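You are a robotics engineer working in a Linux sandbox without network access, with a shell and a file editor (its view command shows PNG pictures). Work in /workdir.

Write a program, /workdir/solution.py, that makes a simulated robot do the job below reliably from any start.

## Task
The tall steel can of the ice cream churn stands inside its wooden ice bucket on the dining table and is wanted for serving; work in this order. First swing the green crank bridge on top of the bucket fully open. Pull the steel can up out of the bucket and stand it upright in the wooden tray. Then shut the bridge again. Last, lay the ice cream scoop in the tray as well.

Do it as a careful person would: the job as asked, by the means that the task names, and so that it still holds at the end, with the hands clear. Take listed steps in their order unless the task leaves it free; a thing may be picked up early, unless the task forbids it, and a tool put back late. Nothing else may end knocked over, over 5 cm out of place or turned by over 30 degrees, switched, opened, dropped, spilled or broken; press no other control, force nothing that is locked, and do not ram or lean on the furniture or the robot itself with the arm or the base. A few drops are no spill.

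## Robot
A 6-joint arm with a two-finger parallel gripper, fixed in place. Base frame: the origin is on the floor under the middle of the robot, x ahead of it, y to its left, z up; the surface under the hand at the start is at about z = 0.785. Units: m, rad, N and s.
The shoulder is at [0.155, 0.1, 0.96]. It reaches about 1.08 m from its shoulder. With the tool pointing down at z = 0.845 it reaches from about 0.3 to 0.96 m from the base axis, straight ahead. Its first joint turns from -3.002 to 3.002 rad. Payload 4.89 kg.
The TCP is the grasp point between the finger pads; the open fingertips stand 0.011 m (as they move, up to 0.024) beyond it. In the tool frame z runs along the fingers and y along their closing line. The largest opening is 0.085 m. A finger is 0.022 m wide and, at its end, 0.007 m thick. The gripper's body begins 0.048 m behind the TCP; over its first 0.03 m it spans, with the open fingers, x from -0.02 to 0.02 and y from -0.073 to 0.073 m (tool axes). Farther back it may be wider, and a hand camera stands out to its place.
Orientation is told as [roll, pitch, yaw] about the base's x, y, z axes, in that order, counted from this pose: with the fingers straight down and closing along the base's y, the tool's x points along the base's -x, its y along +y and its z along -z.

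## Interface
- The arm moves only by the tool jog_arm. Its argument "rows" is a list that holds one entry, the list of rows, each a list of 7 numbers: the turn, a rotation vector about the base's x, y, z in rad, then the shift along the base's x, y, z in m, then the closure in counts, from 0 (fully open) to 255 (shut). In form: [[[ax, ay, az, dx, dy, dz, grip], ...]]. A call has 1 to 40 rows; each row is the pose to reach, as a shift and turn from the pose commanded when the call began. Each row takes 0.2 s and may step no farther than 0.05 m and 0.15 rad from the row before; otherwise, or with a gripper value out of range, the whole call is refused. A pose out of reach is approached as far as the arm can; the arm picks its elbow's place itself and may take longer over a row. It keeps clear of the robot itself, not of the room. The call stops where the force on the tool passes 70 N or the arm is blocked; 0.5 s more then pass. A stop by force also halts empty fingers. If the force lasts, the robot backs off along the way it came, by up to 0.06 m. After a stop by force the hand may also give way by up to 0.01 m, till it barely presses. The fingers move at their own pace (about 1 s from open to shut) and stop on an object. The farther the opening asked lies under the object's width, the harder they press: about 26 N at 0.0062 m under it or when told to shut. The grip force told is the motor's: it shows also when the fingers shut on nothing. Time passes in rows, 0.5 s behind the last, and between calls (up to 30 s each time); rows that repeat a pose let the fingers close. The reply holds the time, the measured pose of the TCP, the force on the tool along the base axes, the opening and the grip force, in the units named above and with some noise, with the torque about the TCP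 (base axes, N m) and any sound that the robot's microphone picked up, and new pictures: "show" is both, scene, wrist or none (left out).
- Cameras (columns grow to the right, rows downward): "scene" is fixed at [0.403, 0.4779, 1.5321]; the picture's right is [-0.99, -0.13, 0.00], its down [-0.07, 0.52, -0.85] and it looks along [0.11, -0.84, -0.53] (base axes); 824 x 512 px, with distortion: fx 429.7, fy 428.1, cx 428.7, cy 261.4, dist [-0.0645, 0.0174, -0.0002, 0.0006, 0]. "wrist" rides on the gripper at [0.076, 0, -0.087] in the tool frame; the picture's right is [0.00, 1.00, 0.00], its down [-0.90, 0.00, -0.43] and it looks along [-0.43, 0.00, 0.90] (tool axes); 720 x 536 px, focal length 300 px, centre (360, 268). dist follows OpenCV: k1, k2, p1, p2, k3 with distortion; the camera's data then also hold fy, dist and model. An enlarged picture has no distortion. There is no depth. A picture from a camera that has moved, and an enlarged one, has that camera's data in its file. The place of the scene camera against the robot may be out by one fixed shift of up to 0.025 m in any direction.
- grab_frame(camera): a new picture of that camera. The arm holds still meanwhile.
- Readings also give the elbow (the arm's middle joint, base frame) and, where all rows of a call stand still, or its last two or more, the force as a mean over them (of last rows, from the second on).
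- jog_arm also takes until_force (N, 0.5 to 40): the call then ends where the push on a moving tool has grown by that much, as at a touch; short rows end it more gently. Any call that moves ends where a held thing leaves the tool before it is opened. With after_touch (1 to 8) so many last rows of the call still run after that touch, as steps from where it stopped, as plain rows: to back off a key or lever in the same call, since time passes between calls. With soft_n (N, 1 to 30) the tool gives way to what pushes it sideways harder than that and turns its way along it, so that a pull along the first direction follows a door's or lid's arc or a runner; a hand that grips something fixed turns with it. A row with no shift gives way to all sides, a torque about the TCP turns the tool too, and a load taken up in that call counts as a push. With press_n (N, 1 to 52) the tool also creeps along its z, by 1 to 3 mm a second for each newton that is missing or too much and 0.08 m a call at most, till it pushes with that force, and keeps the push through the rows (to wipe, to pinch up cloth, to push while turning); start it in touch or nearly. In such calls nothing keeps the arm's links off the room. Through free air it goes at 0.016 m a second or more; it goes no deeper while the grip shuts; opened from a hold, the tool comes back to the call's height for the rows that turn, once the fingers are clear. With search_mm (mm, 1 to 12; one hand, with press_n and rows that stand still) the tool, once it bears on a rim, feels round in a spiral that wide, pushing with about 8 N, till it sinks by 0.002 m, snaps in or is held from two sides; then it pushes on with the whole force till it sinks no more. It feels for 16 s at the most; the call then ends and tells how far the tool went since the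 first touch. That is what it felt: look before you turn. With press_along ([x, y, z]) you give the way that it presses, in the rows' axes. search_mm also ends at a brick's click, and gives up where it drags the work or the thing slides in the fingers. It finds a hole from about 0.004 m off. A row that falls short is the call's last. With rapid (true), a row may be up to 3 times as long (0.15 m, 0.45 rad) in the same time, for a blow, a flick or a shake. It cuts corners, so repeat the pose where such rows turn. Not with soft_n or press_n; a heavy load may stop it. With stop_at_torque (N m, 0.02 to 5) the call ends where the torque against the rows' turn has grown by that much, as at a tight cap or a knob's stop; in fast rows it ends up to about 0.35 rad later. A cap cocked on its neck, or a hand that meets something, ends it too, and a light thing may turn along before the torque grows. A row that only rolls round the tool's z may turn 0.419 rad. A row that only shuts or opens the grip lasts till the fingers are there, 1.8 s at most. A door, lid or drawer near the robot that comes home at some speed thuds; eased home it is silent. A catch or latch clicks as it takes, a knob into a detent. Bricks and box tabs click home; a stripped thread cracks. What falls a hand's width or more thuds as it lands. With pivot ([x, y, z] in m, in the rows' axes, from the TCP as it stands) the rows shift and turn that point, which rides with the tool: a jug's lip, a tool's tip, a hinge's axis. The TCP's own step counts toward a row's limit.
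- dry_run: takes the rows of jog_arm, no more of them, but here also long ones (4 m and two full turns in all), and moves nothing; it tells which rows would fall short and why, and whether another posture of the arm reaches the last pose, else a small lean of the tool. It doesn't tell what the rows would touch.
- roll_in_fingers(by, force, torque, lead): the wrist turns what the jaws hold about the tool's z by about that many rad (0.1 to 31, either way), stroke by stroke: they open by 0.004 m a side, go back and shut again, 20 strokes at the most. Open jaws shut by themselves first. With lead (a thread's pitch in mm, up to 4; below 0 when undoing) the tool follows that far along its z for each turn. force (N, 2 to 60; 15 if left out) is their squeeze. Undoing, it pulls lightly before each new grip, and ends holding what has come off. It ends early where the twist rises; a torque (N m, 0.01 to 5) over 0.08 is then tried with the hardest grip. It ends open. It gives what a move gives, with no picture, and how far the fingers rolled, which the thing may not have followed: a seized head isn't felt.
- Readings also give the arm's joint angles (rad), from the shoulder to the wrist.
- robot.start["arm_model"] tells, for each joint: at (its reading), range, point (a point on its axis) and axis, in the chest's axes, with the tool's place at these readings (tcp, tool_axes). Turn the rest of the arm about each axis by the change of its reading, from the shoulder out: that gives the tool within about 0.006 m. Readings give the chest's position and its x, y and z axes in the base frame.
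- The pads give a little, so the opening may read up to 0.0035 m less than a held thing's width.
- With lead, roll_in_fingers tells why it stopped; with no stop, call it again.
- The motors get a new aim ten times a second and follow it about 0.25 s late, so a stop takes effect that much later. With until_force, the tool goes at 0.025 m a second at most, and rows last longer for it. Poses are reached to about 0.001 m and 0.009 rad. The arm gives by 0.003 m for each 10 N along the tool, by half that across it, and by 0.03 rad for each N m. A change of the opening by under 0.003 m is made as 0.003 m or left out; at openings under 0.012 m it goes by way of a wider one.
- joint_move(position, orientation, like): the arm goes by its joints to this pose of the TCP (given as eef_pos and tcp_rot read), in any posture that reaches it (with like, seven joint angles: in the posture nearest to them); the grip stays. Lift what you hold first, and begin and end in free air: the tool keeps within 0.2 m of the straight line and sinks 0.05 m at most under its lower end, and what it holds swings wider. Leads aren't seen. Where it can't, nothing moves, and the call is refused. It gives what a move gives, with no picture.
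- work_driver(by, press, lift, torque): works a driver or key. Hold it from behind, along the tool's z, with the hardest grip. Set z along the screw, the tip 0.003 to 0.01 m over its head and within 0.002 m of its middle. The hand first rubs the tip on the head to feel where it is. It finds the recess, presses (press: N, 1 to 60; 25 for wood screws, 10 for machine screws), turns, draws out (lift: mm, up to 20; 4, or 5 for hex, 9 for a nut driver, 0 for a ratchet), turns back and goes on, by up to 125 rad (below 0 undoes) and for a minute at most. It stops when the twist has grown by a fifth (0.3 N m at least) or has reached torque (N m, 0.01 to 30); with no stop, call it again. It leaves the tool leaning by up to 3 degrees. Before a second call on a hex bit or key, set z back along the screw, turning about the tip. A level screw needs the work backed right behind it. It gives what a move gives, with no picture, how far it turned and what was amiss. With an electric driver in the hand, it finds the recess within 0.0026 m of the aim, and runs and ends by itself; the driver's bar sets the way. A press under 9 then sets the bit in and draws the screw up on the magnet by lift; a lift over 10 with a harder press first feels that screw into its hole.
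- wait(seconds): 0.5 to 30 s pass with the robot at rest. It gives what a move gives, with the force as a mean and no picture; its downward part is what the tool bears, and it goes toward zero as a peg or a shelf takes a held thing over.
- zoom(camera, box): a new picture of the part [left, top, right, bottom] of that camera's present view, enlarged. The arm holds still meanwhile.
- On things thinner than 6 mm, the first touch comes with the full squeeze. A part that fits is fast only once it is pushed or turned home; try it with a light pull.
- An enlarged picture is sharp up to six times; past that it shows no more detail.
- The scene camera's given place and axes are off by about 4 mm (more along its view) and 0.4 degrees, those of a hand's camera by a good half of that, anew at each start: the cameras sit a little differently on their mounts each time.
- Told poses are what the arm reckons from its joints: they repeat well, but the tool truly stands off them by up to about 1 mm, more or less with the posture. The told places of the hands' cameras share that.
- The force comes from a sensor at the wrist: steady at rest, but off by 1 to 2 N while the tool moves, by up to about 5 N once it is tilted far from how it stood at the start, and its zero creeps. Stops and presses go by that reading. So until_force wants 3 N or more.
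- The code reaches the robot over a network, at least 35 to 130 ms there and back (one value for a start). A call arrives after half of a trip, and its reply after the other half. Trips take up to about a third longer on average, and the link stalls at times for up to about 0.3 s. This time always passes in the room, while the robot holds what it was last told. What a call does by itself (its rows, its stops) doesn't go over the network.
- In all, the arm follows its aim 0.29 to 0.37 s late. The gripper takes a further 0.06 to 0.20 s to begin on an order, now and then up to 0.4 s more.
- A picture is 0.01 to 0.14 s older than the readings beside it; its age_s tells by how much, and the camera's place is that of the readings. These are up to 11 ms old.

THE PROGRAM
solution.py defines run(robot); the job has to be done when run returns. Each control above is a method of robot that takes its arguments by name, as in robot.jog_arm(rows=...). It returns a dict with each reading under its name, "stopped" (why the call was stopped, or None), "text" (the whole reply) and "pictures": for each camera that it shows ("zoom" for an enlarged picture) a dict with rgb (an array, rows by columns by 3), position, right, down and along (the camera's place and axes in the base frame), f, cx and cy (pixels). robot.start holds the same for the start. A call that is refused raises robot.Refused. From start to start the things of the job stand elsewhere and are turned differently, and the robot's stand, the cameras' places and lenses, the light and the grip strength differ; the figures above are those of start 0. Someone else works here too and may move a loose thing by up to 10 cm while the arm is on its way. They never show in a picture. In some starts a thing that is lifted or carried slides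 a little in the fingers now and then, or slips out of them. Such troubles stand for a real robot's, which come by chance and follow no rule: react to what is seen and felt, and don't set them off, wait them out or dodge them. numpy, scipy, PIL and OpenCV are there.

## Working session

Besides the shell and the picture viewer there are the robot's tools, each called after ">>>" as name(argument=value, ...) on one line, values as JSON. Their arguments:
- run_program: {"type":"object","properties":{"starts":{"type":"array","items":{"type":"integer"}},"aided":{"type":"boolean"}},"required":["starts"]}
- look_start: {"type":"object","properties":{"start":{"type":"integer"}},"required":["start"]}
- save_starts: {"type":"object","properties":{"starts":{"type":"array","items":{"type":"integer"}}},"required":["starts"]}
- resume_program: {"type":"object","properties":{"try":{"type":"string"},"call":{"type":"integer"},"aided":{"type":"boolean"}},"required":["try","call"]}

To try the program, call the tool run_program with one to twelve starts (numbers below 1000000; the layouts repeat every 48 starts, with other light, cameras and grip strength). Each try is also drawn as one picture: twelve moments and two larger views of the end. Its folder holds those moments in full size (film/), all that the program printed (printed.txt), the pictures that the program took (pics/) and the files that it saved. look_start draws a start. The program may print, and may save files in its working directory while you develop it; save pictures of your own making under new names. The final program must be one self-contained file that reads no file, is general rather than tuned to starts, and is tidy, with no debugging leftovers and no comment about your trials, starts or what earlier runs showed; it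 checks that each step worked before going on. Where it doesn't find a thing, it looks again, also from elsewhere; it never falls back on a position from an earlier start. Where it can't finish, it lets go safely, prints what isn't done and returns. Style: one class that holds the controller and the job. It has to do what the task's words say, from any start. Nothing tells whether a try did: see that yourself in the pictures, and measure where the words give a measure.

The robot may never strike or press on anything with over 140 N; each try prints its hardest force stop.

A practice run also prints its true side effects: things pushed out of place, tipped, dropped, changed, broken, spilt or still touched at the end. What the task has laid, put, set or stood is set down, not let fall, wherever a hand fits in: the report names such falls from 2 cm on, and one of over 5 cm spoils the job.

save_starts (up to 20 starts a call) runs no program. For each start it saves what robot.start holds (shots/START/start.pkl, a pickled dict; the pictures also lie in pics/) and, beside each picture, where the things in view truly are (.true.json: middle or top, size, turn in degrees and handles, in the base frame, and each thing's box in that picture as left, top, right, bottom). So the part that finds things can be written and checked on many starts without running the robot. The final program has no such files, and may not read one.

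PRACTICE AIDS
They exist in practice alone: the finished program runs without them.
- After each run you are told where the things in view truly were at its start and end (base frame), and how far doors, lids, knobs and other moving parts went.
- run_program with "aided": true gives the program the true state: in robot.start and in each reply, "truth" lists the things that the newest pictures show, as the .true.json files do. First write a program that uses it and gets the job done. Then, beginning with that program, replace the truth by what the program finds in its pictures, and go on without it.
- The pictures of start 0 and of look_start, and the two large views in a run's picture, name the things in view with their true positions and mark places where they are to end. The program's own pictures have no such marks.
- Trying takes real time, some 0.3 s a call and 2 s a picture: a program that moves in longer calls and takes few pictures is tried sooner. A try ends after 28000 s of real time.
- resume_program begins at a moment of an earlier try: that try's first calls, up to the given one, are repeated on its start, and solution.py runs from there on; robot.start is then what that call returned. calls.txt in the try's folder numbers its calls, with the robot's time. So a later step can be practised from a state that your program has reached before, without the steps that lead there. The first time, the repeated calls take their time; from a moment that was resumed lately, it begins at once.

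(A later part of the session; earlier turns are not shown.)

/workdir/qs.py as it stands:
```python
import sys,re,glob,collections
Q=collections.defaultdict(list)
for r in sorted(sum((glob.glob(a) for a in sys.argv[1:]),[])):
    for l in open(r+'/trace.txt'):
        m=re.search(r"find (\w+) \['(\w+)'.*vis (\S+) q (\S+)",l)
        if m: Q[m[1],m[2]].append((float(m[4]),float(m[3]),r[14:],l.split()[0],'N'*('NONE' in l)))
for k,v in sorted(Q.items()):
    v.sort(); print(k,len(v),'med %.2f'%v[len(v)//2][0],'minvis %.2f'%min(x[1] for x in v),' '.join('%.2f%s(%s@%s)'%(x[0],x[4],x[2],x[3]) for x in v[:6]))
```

>>> run_program(starts=[120,121,122,123,124,125,126,127,128,129,130,131])

```text
start 120: the program ran to its end; ended at 362 s after 182 calls; force stops 0; side effects: none; picture: runs/027_start120/film.png
truly, at the start (base frame, m): churn bridge middle [0.43, -0.349, 0.998], turned to -0.0 degrees (shut 0.0, open 105.0); churn can middle [0.43, -0.35, 0.876], turned 180.0 degrees; wooden tray top [0.79, -0.55, 0.794], turned 180.0 degrees; ice cream scoop middle [0.625, -0.207, 0.798], turned 80.0 degrees; churn crank middle [0.43, -0.294, 1.076], turned to 0.0 degrees (shut 0.0, open 360.0)
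truly, at the end (base frame, m): churn bridge middle [0.429, -0.349, 0.998], turned to -0.0 degrees (shut 0.0, open 105.0); churn can middle [0.86, -0.492, 0.876], turned 80.0 degrees; wooden tray top [0.79, -0.55, 0.794], turned 180.0 degrees; ice cream scoop middle [0.743, -0.571, 0.807], turned -1.0 degrees; churn dasher middle [0.86, -0.492, 0.867], turned to -0.7 degrees (shut 0.0, open 360.0); wooden tray middle [0.79, -0.55, 0.805], turned 180.0 degrees; churn crank middle [0.429, -0.294, 1.076], turned to 0.0 degrees (shut 0.0, open 360.0); ice cream churn middle [0.429, -0.356, 0.885], turned -180.0 degrees; orange middle [0.77, -0.927, 0.93], turned 180.0 degrees; orange middle [0.714, -0.963, 0.911], turned 39.0 degrees
truly, parts that move: churn bridge turns from 0 (shut) to 105 (open) degrees: -0 at the start, -0 to 105 on the way, -0 at the end; churn crank turns from 0 (shut) to 360 (open) degrees: 0 at the start, 0 to 0 on the way, 0 at the end; churn dasher turns from 0 (shut) to 360 (open) degrees: 0 at the start, -0.7 to 0 on the way, -0.7 at the end
  269 stop ['feel', 'take_scoop', 'serve_scoop'] err [ 0.001 -0.001  0.013] [-0.4, -0.2, 0.2] 0.0464 stopped in row 12: the force on the tool changed by as much as was asked; the commanded pose now lies on the row's line, as far along as the tool got
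  269 holds False ['take_scoop'] 0.0464 0.2 [-0.4, -0.2, 0.2]
The job is done.
time 361.6 mount [-2.326  0.628  1.003]

start 121: the program ran to its end; ended at 373 s after 184 calls; force stops 0; side effects: none; picture: runs/027_start121/film.png
truly, at the start (base frame, m): churn bridge middle [0.43, -0.349, 0.998], turned to -0.0 degrees (shut 0.0, open 105.0); churn can middle [0.43, -0.35, 0.876], turned 180.0 degrees; wooden tray top [0.79, -0.55, 0.794], turned 180.0 degrees; ice cream scoop middle [0.964, -0.243, 0.798], turned 55.0 degrees; churn crank middle [0.43, -0.294, 1.076], turned to 0.0 degrees (shut 0.0, open 360.0)
truly, at the end (base frame, m): churn bridge middle [0.431, -0.349, 0.998], turned to -0.0 degrees (shut 0.0, open 105.0); churn can middle [0.859, -0.531, 0.876], turned 141.0 degrees; wooden tray top [0.79, -0.55, 0.794], turned 180.0 degrees; ice cream scoop middle [0.725, -0.561, 0.807], turned -60.0 degrees; churn dasher middle [0.859, -0.531, 0.867], turned to -0.5 degrees (shut 0.0, open 360.0); churn crank middle [0.432, -0.294, 1.076], turned to -0.0 degrees (shut 0.0, open 360.0); wooden tray middle [0.79, -0.55, 0.805], turned 180.0 degrees; ice cream churn middle [0.431, -0.355, 0.885], turned 180.0 degrees
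truly, parts that move: churn bridge turns from 0 (shut) to 105 (open) degrees: -0 at the start, -0 to 105 on the way, -0 at the end; churn crank turns from 0 (shut) to 360 (open) degrees: 0 at the start, 0 to 0 on the way, -0 at the end; churn dasher turns from 0 (shut) to 360 (open) degrees: 0 at the start, -0.5 to 0 on the way, -0.5 at the end
  132 find can ['take_can', 'serve_can'] NONE  vis 0.48 q 0.38
  132 holds False ['take_can'] 0.0203 0.1 [-1.0, -0.4, 0.7]
The job is done.
time 373.4 mount [ 2.153  0.682 -3.602]

start 122: the program ran to its end; ended at 321 s after 158 calls; force stops 0; side effects: none; picture: runs/027_start122/film.png
truly, at the start (base frame, m): churn bridge middle [0.43, -0.249, 0.998], turned to -0.0 degrees (shut 0.0, open 105.0); churn can middle [0.43, -0.25, 0.876], turned 180.0 degrees; wooden tray top [0.79, -0.45, 0.794], turned 180.0 degrees; ice cream scoop middle [0.748, -0.073, 0.798], turned 93.0 degrees; churn crank middle [0.43, -0.194, 1.076], turned to 0.0 degrees (shut 0.0, open 360.0)
truly, at the end (base frame, m): churn bridge middle [0.428, -0.249, 0.998], turned to -0.0 degrees (shut 0.0, open 105.0); churn can middle [0.852, -0.396, 0.876], turned -180.0 degrees; wooden tray top [0.79, -0.45, 0.794], turned 180.0 degrees; ice cream scoop middle [0.716, -0.47, 0.807], turned 135.0 degrees; churn dasher middle [0.852, -0.396, 0.867], turned to 0.0 degrees (shut 0.0, open 360.0); wooden tray middle [0.79, -0.45, 0.805], turned 180.0 degrees; churn crank middle [0.428, -0.194, 1.076], turned to -0.0 degrees (shut 0.0, open 360.0); ice cream churn middle [0.428, -0.256, 0.885], turned -180.0 degrees; orange middle [0.77, -0.827, 0.93], turned 180.0 degrees; orange middle [0.714, -0.863, 0.911],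 turned 39.0 degrees
truly, parts that move: churn bridge turns from 0 (shut) to 105 (open) degrees: -0 at the start, -0 to 105 on the way, -0 at the end; churn crank turns from 0 (shut) to 360 (open) degrees: 0 at the start, 0 to 0 on the way, -0 at the end; churn dasher turns from 0 (shut) to 360 (open) degrees: 0 at the start, 0 to 0 on the way, 0 at the end
The job is done.
time 320.7 mount [-0.023 -1.738 -0.485]

start 123: the program ran to its end; ended at 367 s after 180 calls; force stops 0; side effects: none; picture: runs/027_start123/film.png
truly, at the start (base frame, m): churn bridge middle [0.43, -0.249, 0.998], turned to -0.0 degrees (shut 0.0, open 105.0); churn can middle [0.43, -0.25, 0.876], turned 180.0 degrees; wooden tray top [0.79, -0.45, 0.794], turned 180.0 degrees; ice cream scoop middle [0.828, -0.087, 0.798], turned -67.0 degrees; churn crank middle [0.43, -0.194, 1.076], turned to 0.0 degrees (shut 0.0, open 360.0)
truly, at the end (base frame, m): churn bridge middle [0.433, -0.25, 0.998], turned to -0.0 degrees (shut 0.0, open 105.0); churn can middle [0.86, -0.429, 0.876], turned 155.0 degrees; wooden tray top [0.79, -0.45, 0.794], turned 180.0 degrees; ice cream scoop middle [0.724, -0.458, 0.807], turned -59.0 degrees; churn dasher middle [0.86, -0.429, 0.867], turned to -1.0 degrees (shut 0.0, open 360.0); wooden tray middle [0.79, -0.45, 0.805], turned 180.0 degrees; churn crank middle [0.434, -0.195, 1.076], turned to 0.0 degrees (shut 0.0, open 360.0); ice cream churn middle [0.433, -0.257, 0.885], turned 180.0 degrees; orange middle [0.77, -0.827, 0.93], turned 180.0 degrees; orange middle [0.714, -0.863, 0.911], turned 39.0 degrees
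truly, parts that move: churn bridge turns from 0 (shut) to 105 (open) degrees: -0 at the start, -0 to 105 on the way, -0 at the end; churn crank turns from 0 (shut) to 360 (open) degrees: 0 at the start, 0 to 0 on the way, 0 at the end; churn dasher turns from 0 (shut) to 360 (open) degrees: 0 at the start, -1.7 to 0 on the way, -1 at the end
  124 holds False ['take_can'] 0.0209 0.1 [-0.1, 1.1, -0.3]
The job is done.
time 367.0 mount [ 0.431 -1.211  3.589]

start 124: the program ran to its end; ended at 341 s after 162 calls; force stops 0; side effects: none; picture: runs/027_start124/film.png
truly, at the start (base frame, m): churn bridge middle [0.43, -0.249, 0.998], turned to -0.0 degrees (shut 0.0, open 105.0); churn can middle [0.43, -0.25, 0.876], turned 180.0 degrees; wooden tray top [0.79, -0.45, 0.794], turned 180.0 degrees; ice cream scoop middle [0.912, -0.003, 0.798], turned 18.0 degrees; churn crank middle [0.43, -0.194, 1.076], turned to 0.0 degrees (shut 0.0, open 360.0)
truly, at the end (base frame, m): churn bridge middle [0.432, -0.249, 0.998], turned to -0.0 degrees (shut 0.0, open 105.0); churn can middle [0.854, -0.392, 0.876], turned 44.0 degrees; wooden tray top [0.79, -0.45, 0.794], turned 180.0 degrees; ice cream scoop middle [0.746, -0.472, 0.807], turned -30.0 degrees; churn dasher middle [0.854, -0.392, 0.867], turned to 0.1 degrees (shut 0.0, open 360.0); wooden tray middle [0.79, -0.45, 0.805], turned 180.0 degrees; churn crank middle [0.433, -0.195, 1.076], turned to 0.0 degrees (shut 0.0, open 360.0); orange middle [0.77, -0.827, 0.93], turned 180.0 degrees; ice cream churn middle [0.432, -0.256, 0.885], turned 179.0 degrees; orange middle [0.714, -0.863, 0.911], turned 39.0 degrees
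truly, parts that move: churn bridge turns from 0 (shut) to 105 (open) degrees: -0 at the start, -0 to 105 on the way, -0 at the end; churn crank turns from 0 (shut) to 360 (open) degrees: 0 at the start, 0 to 0 on the way, 0 at the end; churn dasher turns from 0 (shut) to 360 (open) degrees: 0 at the start, 0 to 0.1 on the way, 0.1 at the end
The job is done.
time 340.6 mount [ 1.165 -2.776  2.799]

start 125: the program ran to its end; ended at 348 s after 160 calls; force stops 0; side effects: none; picture: runs/027_start125/film.png
truly, at the start (base frame, m): churn bridge middle [0.43, -0.349, 0.998], turned to -0.0 degrees (shut 0.0, open 105.0); churn can middle [0.43, -0.35, 0.876], turned 180.0 degrees; wooden tray top [0.79, -0.55, 0.794], turned 180.0 degrees; ice cream scoop middle [0.766, -0.155, 0.798], turned 11.0 degrees
truly, at the end (base frame, m): churn bridge middle [0.432, -0.349, 0.998], turned to -0.0 degrees (shut 0.0, open 105.0); churn can middle [0.86, -0.491, 0.876], turned -13.0 degrees; wooden tray top [0.79, -0.55, 0.794], turned 180.0 degrees; ice cream scoop middle [0.721, -0.551, 0.807], turned -61.0 degrees; churn dasher middle [0.86, -0.491, 0.867], turned to -0.0 degrees (shut 0.0, open 360.0); churn crank middle [0.432, -0.295, 1.076], turned to 0.0 degrees (shut 0.0, open 360.0); wooden tray middle [0.79, -0.55, 0.805], turned 180.0 degrees; ice cream churn middle [0.432, -0.356, 0.885], turned 180.0 degrees; orange middle [0.77, -0.927, 0.93], turned 180.0 degrees
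truly, parts that move: churn bridge turns from 0 (shut) to 105 (open) degrees: -0 at the start, -0 to 105 on the way, -0 at the end; churn crank turns from 0 (shut) to 360 (open) degrees: 0 at the start, 0 to 0 on the way, 0 at the end; churn dasher turns from 0 (shut) to 360 (open) degrees: -0 at the start, -0 to -0 on the way, -0 at the end
The job is done.
time 348.1 mount [-1.877 -1.601  3.515]

start 126: the program ran to its end; ended at 341 s after 165 calls; force stops 0; side effects: none; picture: runs/027_start126/film.png
truly, at the start (base frame, m): churn bridge middle [0.48, -0.249, 0.998], turned to -0.0 degrees (shut 0.0, open 105.0); churn can middle [0.48, -0.25, 0.876], turned -180.0 degrees; wooden tray top [0.84, -0.45, 0.794], turned 180.0 degrees; ice cream scoop middle [0.695, 0.004, 0.798], turned -169.0 degrees; churn crank middle [0.48, -0.194, 1.076], turned to 0.0 degrees (shut 0.0, open 360.0)
truly, at the end (base frame, m): churn bridge middle [0.48, -0.248, 0.998], turned to -0.0 degrees (shut 0.0, open 105.0); churn can middle [0.907, -0.399, 0.876], turned -168.0 degrees; wooden tray top [0.84, -0.45, 0.794], turned -180.0 degrees; ice cream scoop middle [0.77, -0.456, 0.807], turned -61.0 degrees; churn dasher middle [0.907, -0.399, 0.867], turned to 0.4 degrees (shut 0.0, open 360.0); wooden tray middle [0.84, -0.45, 0.805], turned -180.0 degrees; churn crank middle [0.48, -0.194, 1.076], turned to 0.0 degrees (shut 0.0, open 360.0); ice cream churn middle [0.48, -0.255, 0.885], turned -180.0 degrees; orange middle [0.821, -0.827, 0.93], turned 180.0 degrees
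truly, parts that move: churn bridge turns from 0 (shut) to 105 (open) degrees: -0 at the start, -0 to 105 on the way, -0 at the end; churn crank turns from 0 (shut) to 360 (open) degrees: 0 at the start, 0 to 0 on the way, 0 at the end; churn dasher turns from 0 (shut) to 360 (open) degrees: -0 at the start, -0 to 0.4 on the way, 0.4 at the end
The job is done.
time 340.9 mount [-0.     0.476  2.296]

start 127: the program ran to its end; ended at 352 s after 181 calls; force stops 0; side effects: none; picture: runs/027_start127/film.png
truly, at the start (base frame, m): churn bridge middle [0.43, -0.249, 0.998], turned to -0.0 degrees (shut 0.0, open 105.0); churn can middle [0.43, -0.25, 0.876], turned 180.0 degrees; wooden tray top [0.79, -0.45, 0.794], turned 180.0 degrees; ice cream scoop middle [0.744, -0.157, 0.798], turned 170.0 degrees; churn crank middle [0.43, -0.194, 1.076], turned to 0.0 degrees (shut 0.0, open 360.0)
truly, at the end (base frame, m): churn bridge middle [0.431, -0.249, 0.998], turned to -0.0 degrees (shut 0.0, open 105.0); churn can middle [0.867, -0.466, 0.876], turned -132.0 degrees; wooden tray top [0.79, -0.45, 0.794], turned 180.0 degrees; ice cream scoop middle [0.748, -0.417, 0.807], turned 30.0 degrees; churn dasher middle [0.867, -0.466, 0.867], turned to -1.5 degrees (shut 0.0, open 360.0); wooden tray middle [0.79, -0.45, 0.805], turned 180.0 degrees; churn crank middle [0.431, -0.194, 1.076], turned to 0.0 degrees (shut 0.0, open 360.0); ice cream churn middle [0.431, -0.256, 0.885], turned -180.0 degrees; orange middle [0.77, -0.827, 0.93], turned 180.0 degrees
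truly, parts that move: churn bridge turns from 0 (shut) to 105 (open) degrees: -0 at the start, -0 to 105 on the way, -0 at the end; churn crank turns from 0 (shut) to 360 (open) degrees: 0 at the start, 0 to 0 on the way, 0 at the end; churn dasher turns from 0 (shut) to 360 (open) degrees: 0 at the start, -1.7 to 0 on the way, -1.5 at the end
  117 stop ['feel', 'take_can', 'serve_can'] err [0.    0.    0.027] [-0.4, -1.1, 1.6] 0.0195 stopped in row 11: the force on the tool changed by as much as was asked; the commanded pose now lies on the row's line, as far along as the tool got
  117 holds False ['take_can'] 0.0195 0.1 [-0.4, -1.1, 1.6]
The job is done.
time 352.1 mount [3.018 0.238 2.945]

start 128: the program ran to its end; ended at 320 s after 158 calls; force stops 0; side effects: none; picture: runs/027_start128/film.png
truly, at the start (base frame, m): churn bridge middle [0.43, -0.349, 0.998], turned to -0.0 degrees (shut 0.0, open 105.0); churn can middle [0.43, -0.35, 0.876], turned 180.0 degrees; wooden tray top [0.79, -0.55, 0.794], turned 180.0 degrees; ice cream scoop middle [0.601, -0.095, 0.798], turned 100.0 degrees; churn crank middle [0.43, -0.294, 1.076], turned to 0.0 degrees (shut 0.0, open 360.0)
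truly, at the end (base frame, m): churn bridge middle [0.432, -0.35, 0.998], turned to -0.0 degrees (shut 0.0, open 105.0); churn can middle [0.858, -0.503, 0.876], turned -176.0 degrees; wooden tray top [0.79, -0.55, 0.794], turned 180.0 degrees; ice cream scoop middle [0.725, -0.562, 0.807], turned -60.0 degrees; churn dasher middle [0.858, -0.503, 0.867], turned to 0.6 degrees (shut 0.0, open 360.0); wooden tray middle [0.79, -0.55, 0.805], turned 180.0 degrees; churn crank middle [0.432, -0.295, 1.076], turned to 0.0 degrees (shut 0.0, open 360.0); ice cream churn middle [0.432, -0.356, 0.885], turned 179.0 degrees; orange middle [0.77, -0.927, 0.93], turned 180.0 degrees
truly, parts that move: churn bridge turns from 0 (shut) to 105 (open) degrees: -0 at the start, -0 to 105 on the way, -0 at the end; churn crank turns from 0 (shut) to 360 (open) degrees: 0 at the start, 0 to 0 on the way, 0 at the end; churn dasher turns from 0 (shut) to 360 (open) degrees: 0 at the start, -0.5 to 0.6 on the way, 0.6 at the end
The job is done.
time 319.9 mount [3.006 1.089 0.908]

start 129: the program ran to its end; ended at 390 s after 183 calls; force stops 0; side effects: none; picture: runs/027_start129/film.png
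truly, at the start (base frame, m): churn bridge middle [0.43, -0.299, 0.998], turned to -0.0 degrees (shut 0.0, open 105.0); churn can middle [0.43, -0.3, 0.876], turned 180.0 degrees; wooden tray top [0.79, -0.5, 0.794], turned 180.0 degrees; ice cream scoop middle [0.739, -0.094, 0.798], turned 130.0 degrees; churn crank middle [0.43, -0.244, 1.076], turned to 0.0 degrees (shut 0.0, open 360.0)
truly, at the end (base frame, m): churn bridge middle [0.427, -0.301, 0.998], turned to -0.0 degrees (shut 0.0, open 105.0); churn can middle [0.859, -0.479, 0.876], turned 49.0 degrees; wooden tray top [0.79, -0.5, 0.794], turned 180.0 degrees; ice cream scoop middle [0.721, -0.511, 0.807], turned -60.0 degrees; churn dasher middle [0.859, -0.479, 0.867], turned to -0.6 degrees (shut 0.0, open 360.0); wooden tray middle [0.79, -0.5, 0.805], turned 180.0 degrees; churn crank middle [0.427, -0.246, 1.076], turned to 0.0 degrees (shut 0.0, open 360.0); ice cream churn middle [0.427, -0.308, 0.885], turned -180.0 degrees; orange middle [0.77, -0.877, 0.93], turned 180.0 degrees; orange middle [0.714, -0.913, 0.911], turned 39.0 degrees
truly, parts that move: churn bridge turns from 0 (shut) to 105 (open) degrees: -0 at the start, -0 to 105 on the way, -0 at the end; churn crank turns from 0 (shut) to 360 (open) degrees: 0 at the start, 0 to 0 on the way, 0 at the end; churn dasher turns from 0 (shut) to 360 (open) degrees: 0 at the start, -0.6 to 0 on the way, -0.6 at the end
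  133 stop ['feel', 'take_can', 'serve_can'] err [-0.     0.     0.024] [-1.4, 0.1, 1.2] 0.0199 stopped in row 11: the force on the tool changed by as much as was asked; the commanded pose now lies on the row's line, as far along as the tool got
  133 holds False ['take_can'] 0.0199 0.3 [-1.4, 0.1, 1.2]
The job is done.
time 390.2 mount [-2.354  1.839  1.102]

start 130: the program ran to its end; ended at 362 s after 182 calls; force stops 0; side effects: none; picture: runs/027_start130/film.png
truly, at the start (base frame, m): churn bridge middle [0.551, 0.34, 0.998], turned to -0.0 degrees (shut 0.0, open 105.0); churn can middle [0.552, 0.339, 0.876], turned -135.0 degrees; wooden tray top [0.948, 0.453, 0.794], turned -135.0 degrees; ice cream scoop middle [0.657, 0.578, 0.798], turned 124.0 degrees
truly, at the end (base frame, m): churn bridge middle [0.55, 0.339, 0.998], turned to -0.0 degrees (shut 0.0, open 105.0); churn can middle [0.882, 0.466, 0.876], turned -136.0 degrees; wooden tray top [0.948, 0.453, 0.794], turned -135.0 degrees; ice cream scoop middle [0.958, 0.377, 0.807], turned 45.0 degrees; churn dasher middle [0.882, 0.466, 0.867], turned to 0.1 degrees (shut 0.0, open 360.0); churn crank middle [0.511, 0.377, 1.076], turned to 0.0 degrees (shut 0.0, open 360.0); wooden tray middle [0.948, 0.453, 0.805], turned -135.0 degrees; ice cream churn middle [0.554, 0.334, 0.885], turned -135.0 degrees; orange middle [1.2, 0.172, 0.93], turned -135.0 degrees; orange middle [1.186, 0.107, 0.911], turned 84.0 degrees
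truly, parts that move: churn bridge turns from 0 (shut) to 105 (open) degrees: -0 at the start, -0 to 105 on the way, -0 at the end; churn crank turns from 0 (shut) to 360 (open) degrees: 0 at the start, 0 to 0 on the way, 0 at the end; churn dasher turns from 0 (shut) to 360 (open) degrees: 0 at the start, 0 to 0.1 on the way, 0.1 at the end
  267 holds False ['take_scoop'] 0.0464 0.2 [0.2, -0.3, -0.1]
The job is done.
time 362.0 mount [-0.243  0.456  4.099]

start 131: the program ran to its end; ended at 417 s after 198 calls; force stops 0; side effects: none; picture: runs/027_start131/film.png
truly, at the start (base frame, m): churn bridge middle [0.349, 0.43, 0.998], turned to -0.0 degrees (shut 0.0, open 105.0); churn can middle [0.35, 0.43, 0.876], turned -90.0 degrees; wooden tray top [0.55, 0.79, 0.794], turned -90.0 degrees; ice cream scoop middle [0.2, 0.966, 0.798], turned -164.0 degrees; churn crank middle [0.294, 0.43, 1.076], turned to 0.0 degrees (shut 0.0, open 360.0)
truly, at the end (base frame, m): churn bridge middle [0.349, 0.428, 0.998], turned to -0.0 degrees (shut 0.0, open 105.0); churn can middle [0.497, 0.889, 0.876], turned 0.0 degrees; wooden tray top [0.55, 0.79, 0.794], turned -90.0 degrees; ice cream scoop middle [0.534, 0.715, 0.807], turned -45.0 degrees; churn crank middle [0.295, 0.428, 1.076], turned to 0.0 degrees (shut 0.0, open 360.0); wooden tray middle [0.55, 0.79, 0.805], turned -90.0 degrees; ice cream churn middle [0.356, 0.428, 0.885], turned -90.0 degrees; orange middle [0.927, 0.77, 0.93], turned -90.0 degrees
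truly, parts that move: churn bridge turns from 0 (shut) to 105 (open) degrees: -0 at the start, -0 to 105 on the way, -0 at the end; churn crank turns from 0 (shut) to 360 (open) degrees: 0 at the start, 0 to 0 on the way, 0 at the end; churn dasher turns from 0 (shut) to 360 (open) degrees: 0 at the start, 0 to 0.4 on the way, 0.1 at the end
  162 stop ['feel', 'take_can', 'serve_can'] err [-0.    -0.     0.027] [0.6, 0.1, 1.7] 0.0195 stopped in row 11: the force on the tool changed by as much as was asked; the commanded pose now lies on the row's line, as far along as the tool got
  162 holds False ['take_can'] 0.0195 0.0 [0.6, 0.1, 1.7]
The job is done.
time 416.8 mount [ 4.152  1.048 -4.462]
```

```bash
cd /workdir && cat core.py tail_log.py | diff - solution.py && echo same; ls runs | tail -14; cat slips.py; python slips.py 'runs/027_*'; python qs.py 'runs/027_*'
```

```text
same
026_start118
026_start119
027_start120
027_start121
027_start122
027_start123
027_start124
027_start125
027_start126
027_start127
027_start128
027_start129
027_start130
027_start131
import sys,re,glob,numpy as np
for r in sorted(sum((glob.glob(a) for a in sys.argv[1:]),[])):
    out=[]
    for l in open(r+'/trace.txt'):
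        if re.search(r"holds True \['take_",l): out.append('| %s %s F%s'%('can' if 'take_can' in l else 'sc',l.split()[4][2:],l.split()[5][:2])); t0=int(l.split()[0])
        elif 'left the tool' in l: out.append('LEFT+%ds r%s'%(int(l.split()[0])-t0,re.search(r'row (\d+)',l)[1]))
        elif "'lower'" in l: out.append('dz%+.0f'%(1000*float(re.search(r'err \[(.*?)\]',l)[1].split()[2])-14))
        elif 'release' in l: out.append('w%s z%.3f'%(l.split()[3][2:],float(l.split()[5])))
    print(r[14:],' '.join(out))
120 | can 0049 F41 dz+0 w0049 z0.958 | sc 0277 F43 dz+0 w0277 z0.827
121 | can 0072 F20 dz+0 w0072 z0.957 | sc 0275 F21 dz+1 w0275 z0.822
122 | can 0029 F30 dz+1 w0029 z0.960 | sc 0264 F34 dz+1 w0264 z0.821
123 | can 0049 F33 dz-1 w0049 z0.957 | sc 0267 F35 dz+0 w0267 z0.819
124 | can 006 F30 dz+0 w006 z0.959 | sc 0268 F31 dz+0 w0268 z0.819
125 | can 0036 F37 dz+0 w0036 z0.958 | sc 0268 F40 dz+0 w0268 z0.819
126 | can 0044 F24 dz+0 w0044 z0.958 | sc 0272 F27 dz+0 w0268 z0.818
127 | can 006 F32 dz+2 w0045 z0.960 | sc 0275 F33 dz+6 w0275 z0.828
128 | can 006 F27 dz+0 w0056 z0.958 | sc 0272 F27 dz+0 w0272 z0.822
129 | can 0043 F32 dz+0 w0043 z0.958 | sc 0269 F34 dz+0 w0269 z0.819
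130 | can 006 F26 dz+0 w006 z0.956 | sc 0276 F28 dz+0 w0272 z0.823
131 | can 0073 F41 dz+0 w0073 z0.957 | sc 0265 F42 dz+1 w0265 z0.824
('bar', 'locate_bridge') 72 med 0.88 minvis 1.95 0.57(125@201) 0.58(129@241) 0.58(129@241) 0.63(129@96) 0.63(129@96) 0.68(125@99)
('bar', 'locate_churn') 12 med 0.75 minvis 2.00 0.74(122@31) 0.74(126@39) 0.74(127@30) 0.74(130@38) 0.75(123@30) 0.75(124@31)
('bar', 'survey') 24 med 0.84 minvis 0.70 0.80(129@0) 0.82(120@0) 0.82(127@0) 0.82(129@24) 0.83(126@30) 0.84(122@0)
('bar', 'swing_bridge') 24 med 0.75 minvis 0.75 0.43(131@70) 0.45(124@52) 0.47(122@51) 0.47(126@59) 0.47(128@54) 0.48(123@50)
('can', 'locate_can') 55 med 0.97 minvis 2.00 0.84(131@338) 0.85(131@242) 0.90(131@409) 0.91(123@291) 0.93(124@257) 0.95(123@210)
('can', 'take_can') 31 med 0.96 minvis 0.48 0.38N(121@132) 0.84(129@177) 0.87(120@125) 0.88(123@168) 0.90(123@162) 0.91(123@124)
('fingertips', 'calibrate') 12 med 0.95 minvis 3.00 0.84(125@9) 0.88(131@9) 0.90(121@11) 0.91(126@7) 0.93(129@8) 0.94(128@11)
('scoop', 'sight_scoop') 38 med 0.92 minvis 2.00 0.67(120@297) 0.80(121@48) 0.81(120@40) 0.85(131@417) 0.86(120@256) 0.86(123@367)
('scoop', 'survey') 12 med 0.86 minvis 2.04 0.63(123@30) 0.74(121@34) 0.78(128@34) 0.81(130@38) 0.81(131@40) 0.85(127@30)
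('scoop', 'take_scoop') 27 med 0.85 minvis 0.54 0.58(130@267) 0.62(120@317) 0.62(127@306) 0.63(122@270) 0.67(129@326) 0.71(129@333)
('tray', 'locate_tray') 55 med 0.95 minvis 1.48 0.82(125@176) 0.85(120@160) 0.85(128@304) 0.86(130@347) 0.87(131@235) 0.88(125@332)
('tray', 'survey') 12 med 0.93 minvis 2.48 0.87(130@38) 0.88(131@40) 0.91(125@34) 0.92(120@30) 0.92(123@30) 0.93(128@34)
```

```bash
cd /workdir && cat tail_log.py; for s in 127 129 131; do echo == $s; grep -n -i "can" runs/027_start$s/trace.txt | head -20 | cut -c1-220; done
```

```text
import pickle, sys
np.set_printoptions(precision=3, suppress=True, linewidth=200)
NAMES = dict(bar='churn bridge', can='churn can', tray='wooden tray', scoop='ice cream scoop')


def callers(n=3, skip=2):
    f, out = sys._getframe(skip), []
    while f and len(out) < n:
        if f.f_code.co_name not in ('look_from', 'look', 'find_anywhere', '<listcomp>', 'travel', 'move', 'picture'): out.append(f.f_code.co_name)
        f = f.f_back
    return out


class Logged(ChurnJob):
    def __init__(s, robot):
        super().__init__(robot); s.T = {}; s.log = []; s.seen = {}; s.keep(robot.start); s.lines = []
    def say(s, *a, loud=False):
        line = '%5.0f ' % s.reading['time_s'] + ' '.join(map(str, a)); s.lines.append(line)
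        open('trace.txt', 'w').write('\n'.join(s.lines) + '\n')
        if loud: print(line)
    def keep(s, r):
        for t in r.get('truth', []):
            if t['name'] != 'wooden tray' or 'top' in t: s.T[t['name']] = t
    def tr(s, n):
        t = s.T.get(NAMES[n])
        if t is None: return None
        if n == 'bar':
            h = np.arctan2(t['axis'][0], -t['axis'][1])
            return np.r_[t['pivot'][0] + 0.14 * np.cos(h), t['pivot'][1] + 0.14 * np.sin(h), h, np.radians(t['now'])]
        return np.r_[t.get('centre', t.get('top'))[:2], np.radians(t['yaw']), 0]
    def picture(s):
        p = super().picture(); s.keep(s.reading); who = callers()
        s.log.append(dict(who=who, pos=s.reading['pictures']['wrist']['position'], pose=s.pose, opening=s.opening, width=s.reading['gripper_width'], load=s.load, T=dict(s.T), time=s.reading['time_s'],
                          churn=s.churn, angle=s.angle, can=s.can, tray=s.tray, scoop=s.scoop, mount=s.mount_error,
                          reading={k: v for k, v in s.reading.items() if k not in ('pictures', 'truth')}))
        pickle.dump(s.log, open('log.pkl', 'wb'))
        for n in NAMES:
            v = s.tr(n)
            if v is not None:
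                if n in s.seen and np.hypot(*(v - s.seen[n])[:2]) > 0.004:
                    s.say('moved', n, (v - s.seen[n])[:3], who[:2], 'tilt', s.T[NAMES[n]].get('tilt'), loud=not len(s.load) and not s.just_released)
                s.seen[n] = v
        s.just_released = False
        return p
    just_released = False
    def release(s, *a):
        s.say('release width', s.reading['gripper_width'], 'z', s.pose[2], s.reading['contact_force']); s.just_released = True
        return super().release(*a)
    def find(s, pictures, thing, *a, **k):
        if not pictures: s.say('no pictures', callers(2), loud=True); return None
        got = super().find(pictures, thing, *a, **k); vis, q, best = s.quality
        true = s.tr(thing) if thing in NAMES else None
        who = callers(2); text = ''; bad = got is None
        if true is not None:
            period = np.pi if thing == 'tray' or who[0] in ('survey', 'locate_churn') and thing == 'bar' else 2 * np.pi
            d = s.to_place(true, best) * 1000; a = np.degrees((best[2] - true[2] + period / 2) % period - period / 2) * (thing != 'can')
            text = 'err %.1f %.1f %.1f extra %.3f' % (*d, a, best[3] - true[3]); bad |= np.hypot(*d) > (12 if who[0] in ('survey', 'locate_bridge') else 7) or abs(a) > 4 and who[0] != 'survey'
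        s.say('find', thing, who, 'NONE' if got is None else best, text, 'vis %.2f q %.2f' % (vis, q), loud=bad)
        return got
    def sift_obstacles(s):
        super().sift_obstacles(); np.save('cloud.npy', s.obstacles.data)
    def route(s, goal, opening):
        r = super().route(goal, opening)
        if r is None: s.say('no route', callers(2), goal)
        else: s.say('route', s.pose, r[0], r[2], r[4])
        return r
    def travel(s, goal, *a, **k):
        ok = super().travel(goal, *a, **k)
        if not ok: s.say('no travel', callers(2), goal, loud=True)
        return ok
    def holds(s, a):
        ok = super().holds(a); s.say('holds', ok, callers(1), s.reading['gripper_width'], s.reading['grasp_force'], s.reading['contact_force'], loud=not ok and callers(1) != ['carry'])
        return ok
    def move(s, poses, *a, **k):
        ok = super().move(poses, *a, **k)
        if not ok:
            who = callers(); err = s.pose[:3] - np.atleast_2d(poses)[-1][:3]
            usual = who[0] == 'feel' and k['until_force'] in (6, 9) and abs(err[2] - 0.014) < 0.008
            s.say('stop', who, 'err', err, s.reading['contact_force'], s.reading['gripper_width'], (s.reading['stopped'] or str([v for k, v in s.reading.items() if 'reach' in k]))[:150], loud=not usual)
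        return ok


def run(robot):
    j = Logged(robot); j.run(); print('time', j.reading['time_s'], 'mount', j.mount_error * 1000)
== 127
23:   98 find tray ['locate_tray', 'serve_can'] [ 0.793 -0.451  0.008  0.   ]  vis 1.79 q 0.99
25:  107 find can ['locate_can', 'serve_can'] [ 0.432 -0.251  1.577 -0.006]  vis 2.00 q 0.99
27:  113 find can ['take_can', 'serve_can'] [ 0.432 -0.251  1.577 -0.003]  vis 0.72 q 0.96
28:  117 stop ['feel', 'take_can', 'serve_can'] err [0.    0.    0.027] [-0.4, -1.1, 1.6] 0.0195 stopped in row 11: the force on the tool changed by as much as was asked; the commanded pose now lies on the row's line, as
29:  117 holds False ['take_can'] 0.0195 0.1 [-0.4, -1.1, 1.6]
31:  130 find tray ['locate_tray', 'serve_can'] [ 0.793 -0.451  0.006  0.   ]  vis 2.00 q 0.99
33:  139 find can ['locate_can', 'serve_can'] [ 0.414 -0.277  1.577 -0.006]  vis 2.00 q 0.99
35:  155 find can ['take_can', 'serve_can'] [ 0.416 -0.277  1.577 -0.004]  vis 0.73 q 0.97
36:  161 find can ['take_can', 'serve_can'] [ 0.415 -0.277  1.577 -0.002]  vis 0.58 q 0.93
37:  163 holds True ['take_can'] 0.006 32.7 [-0.6, -0.8, -0.7]
43:  193 find tray ['locate_tray', 'serve_can'] [ 0.791 -0.449 -0.005  0.   ]  vis 1.71 q 0.97
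45:  200 find can ['locate_can', 'serve_can'] [ 0.87  -0.466  0.879 -0.003]  vis 2.00 q 0.97
60:  275 find tray ['locate_tray', 'serve_can'] [ 0.793 -0.451  0.008  0.   ]  vis 1.83 q 0.95
62:  282 find can ['locate_can', 'serve_can'] [ 0.869 -0.469  0.879 -0.003]  vis 2.00 q 0.96
74:  338 find tray ['locate_tray', 'serve_can'] [ 0.794 -0.45   0.01   0.   ]  vis 1.67 q 0.99
76:  345 find can ['locate_can', 'serve_can'] [ 0.87  -0.466  0.879 -0.002]  vis 2.00 q 0.98
== 129
23:  106 find tray ['locate_tray', 'serve_can'] [ 0.79  -0.502  0.001  0.   ]  vis 1.96 q 0.99
25:  115 find can ['locate_can', 'serve_can'] [ 0.428 -0.303  1.57  -0.007]  vis 2.00 q 0.99
27:  129 find can ['take_can', 'serve_can'] [ 0.429 -0.301  1.57  -0.004]  vis 0.70 q 0.98
28:  133 stop ['feel', 'take_can', 'serve_can'] err [-0.     0.     0.024] [-1.4, 0.1, 1.2] 0.0199 stopped in row 11: the force on the tool changed by as much as was asked; the commanded pose now lies on the row's line, 
29:  133 holds False ['take_can'] 0.0199 0.3 [-1.4, 0.1, 1.2]
31:  148 find tray ['locate_tray', 'serve_can'] [ 0.79  -0.501 -0.     0.   ]  vis 1.71 q 0.99
33:  158 find can ['locate_can', 'serve_can'] [ 0.439 -0.273  1.57  -0.007]  vis 2.00 q 0.97
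35:  171 find can ['take_can', 'serve_can'] [ 0.439 -0.271  1.57  -0.004]  vis 0.68 q 0.98
36:  177 find can ['take_can', 'serve_can'] [ 0.439 -0.272  1.57  -0.003]  vis 0.58 q 0.84
37:  179 holds True ['take_can'] 0.0043 32.8 [-1.3, 0.3, 0.4]
43:  214 find tray ['locate_tray', 'serve_can'] [ 0.791 -0.502 -0.009  0.   ]  vis 1.73 q 0.89
45:  222 find can ['locate_can', 'serve_can'] [ 0.858 -0.48   0.877 -0.003]  vis 2.00 q 0.98
60:  302 find tray ['locate_tray', 'serve_can'] [ 0.79  -0.503 -0.004  0.   ]  vis 1.98 q 0.94
62:  310 find can ['locate_can', 'serve_can'] [ 0.857 -0.481  0.877 -0.003]  vis 2.00 q 0.97
74:  374 find tray ['locate_tray', 'serve_can'] [ 0.789 -0.501  0.011  0.   ]  vis 1.48 q 0.98
76:  382 find can ['locate_can', 'serve_can'] [ 0.858 -0.48   0.877 -0.003]  vis 2.00 q 0.98
== 131
24:  130 find tray ['locate_tray', 'serve_can'] [ 0.551  0.788 -1.565  0.   ]  vis 1.73 q 0.99
26:  140 find can ['locate_can', 'serve_can'] [ 0.351  0.428  3.141 -0.005]  vis 2.00 q 0.98
28:  158 find can ['take_can', 'serve_can'] [ 0.35   0.428  3.141 -0.004]  vis 0.68 q 0.97
29:  162 stop ['feel', 'take_can', 'serve_can'] err [-0.    -0.     0.027] [0.6, 0.1, 1.7] 0.0195 stopped in row 11: the force on the tool changed by as much as was asked; the commanded pose now lies on the row's line, a
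30:  162 holds False ['take_can'] 0.0195 0.0 [0.6, 0.1, 1.7]
32:  175 find tray ['locate_tray', 'serve_can'] [ 0.551  0.788 -1.569  0.   ]  vis 1.83 q 0.99
34:  184 find can ['locate_can', 'serve_can'] [ 0.391  0.424  3.141 -0.004]  vis 2.00 q 0.97
36:  193 find can ['take_can', 'serve_can'] [ 0.39   0.424  3.141 -0.002]  vis 0.58 q 0.97
37:  200 find can ['take_can', 'serve_can'] [0.389 0.424 3.141 0.   ]  vis 0.58 q 0.98
38:  201 holds True ['take_can'] 0.0073 41.4 [0.7, -0.2, 0.2]
44:  235 find tray ['locate_tray', 'serve_can'] [ 0.551  0.788 -1.567  0.   ]  vis 1.83 q 0.87
46:  242 find can ['locate_can', 'serve_can'] [0.499 0.887 0.877 0.   ]  vis 2.00 q 0.85
61:  331 find tray ['locate_tray', 'serve_can'] [ 0.551  0.787 -1.567  0.   ]  vis 1.83 q 0.88
63:  338 find can ['locate_can', 'serve_can'] [0.499 0.888 0.877 0.001]  vis 2.00 q 0.84
75:  402 find tray ['locate_tray', 'serve_can'] [ 0.55   0.785 -1.576  0.   ]  vis 1.67 q 0.92
77:  409 find can ['locate_can', 'serve_can'] [0.499 0.888 0.877 0.002]  vis 2.00 q 0.90
```

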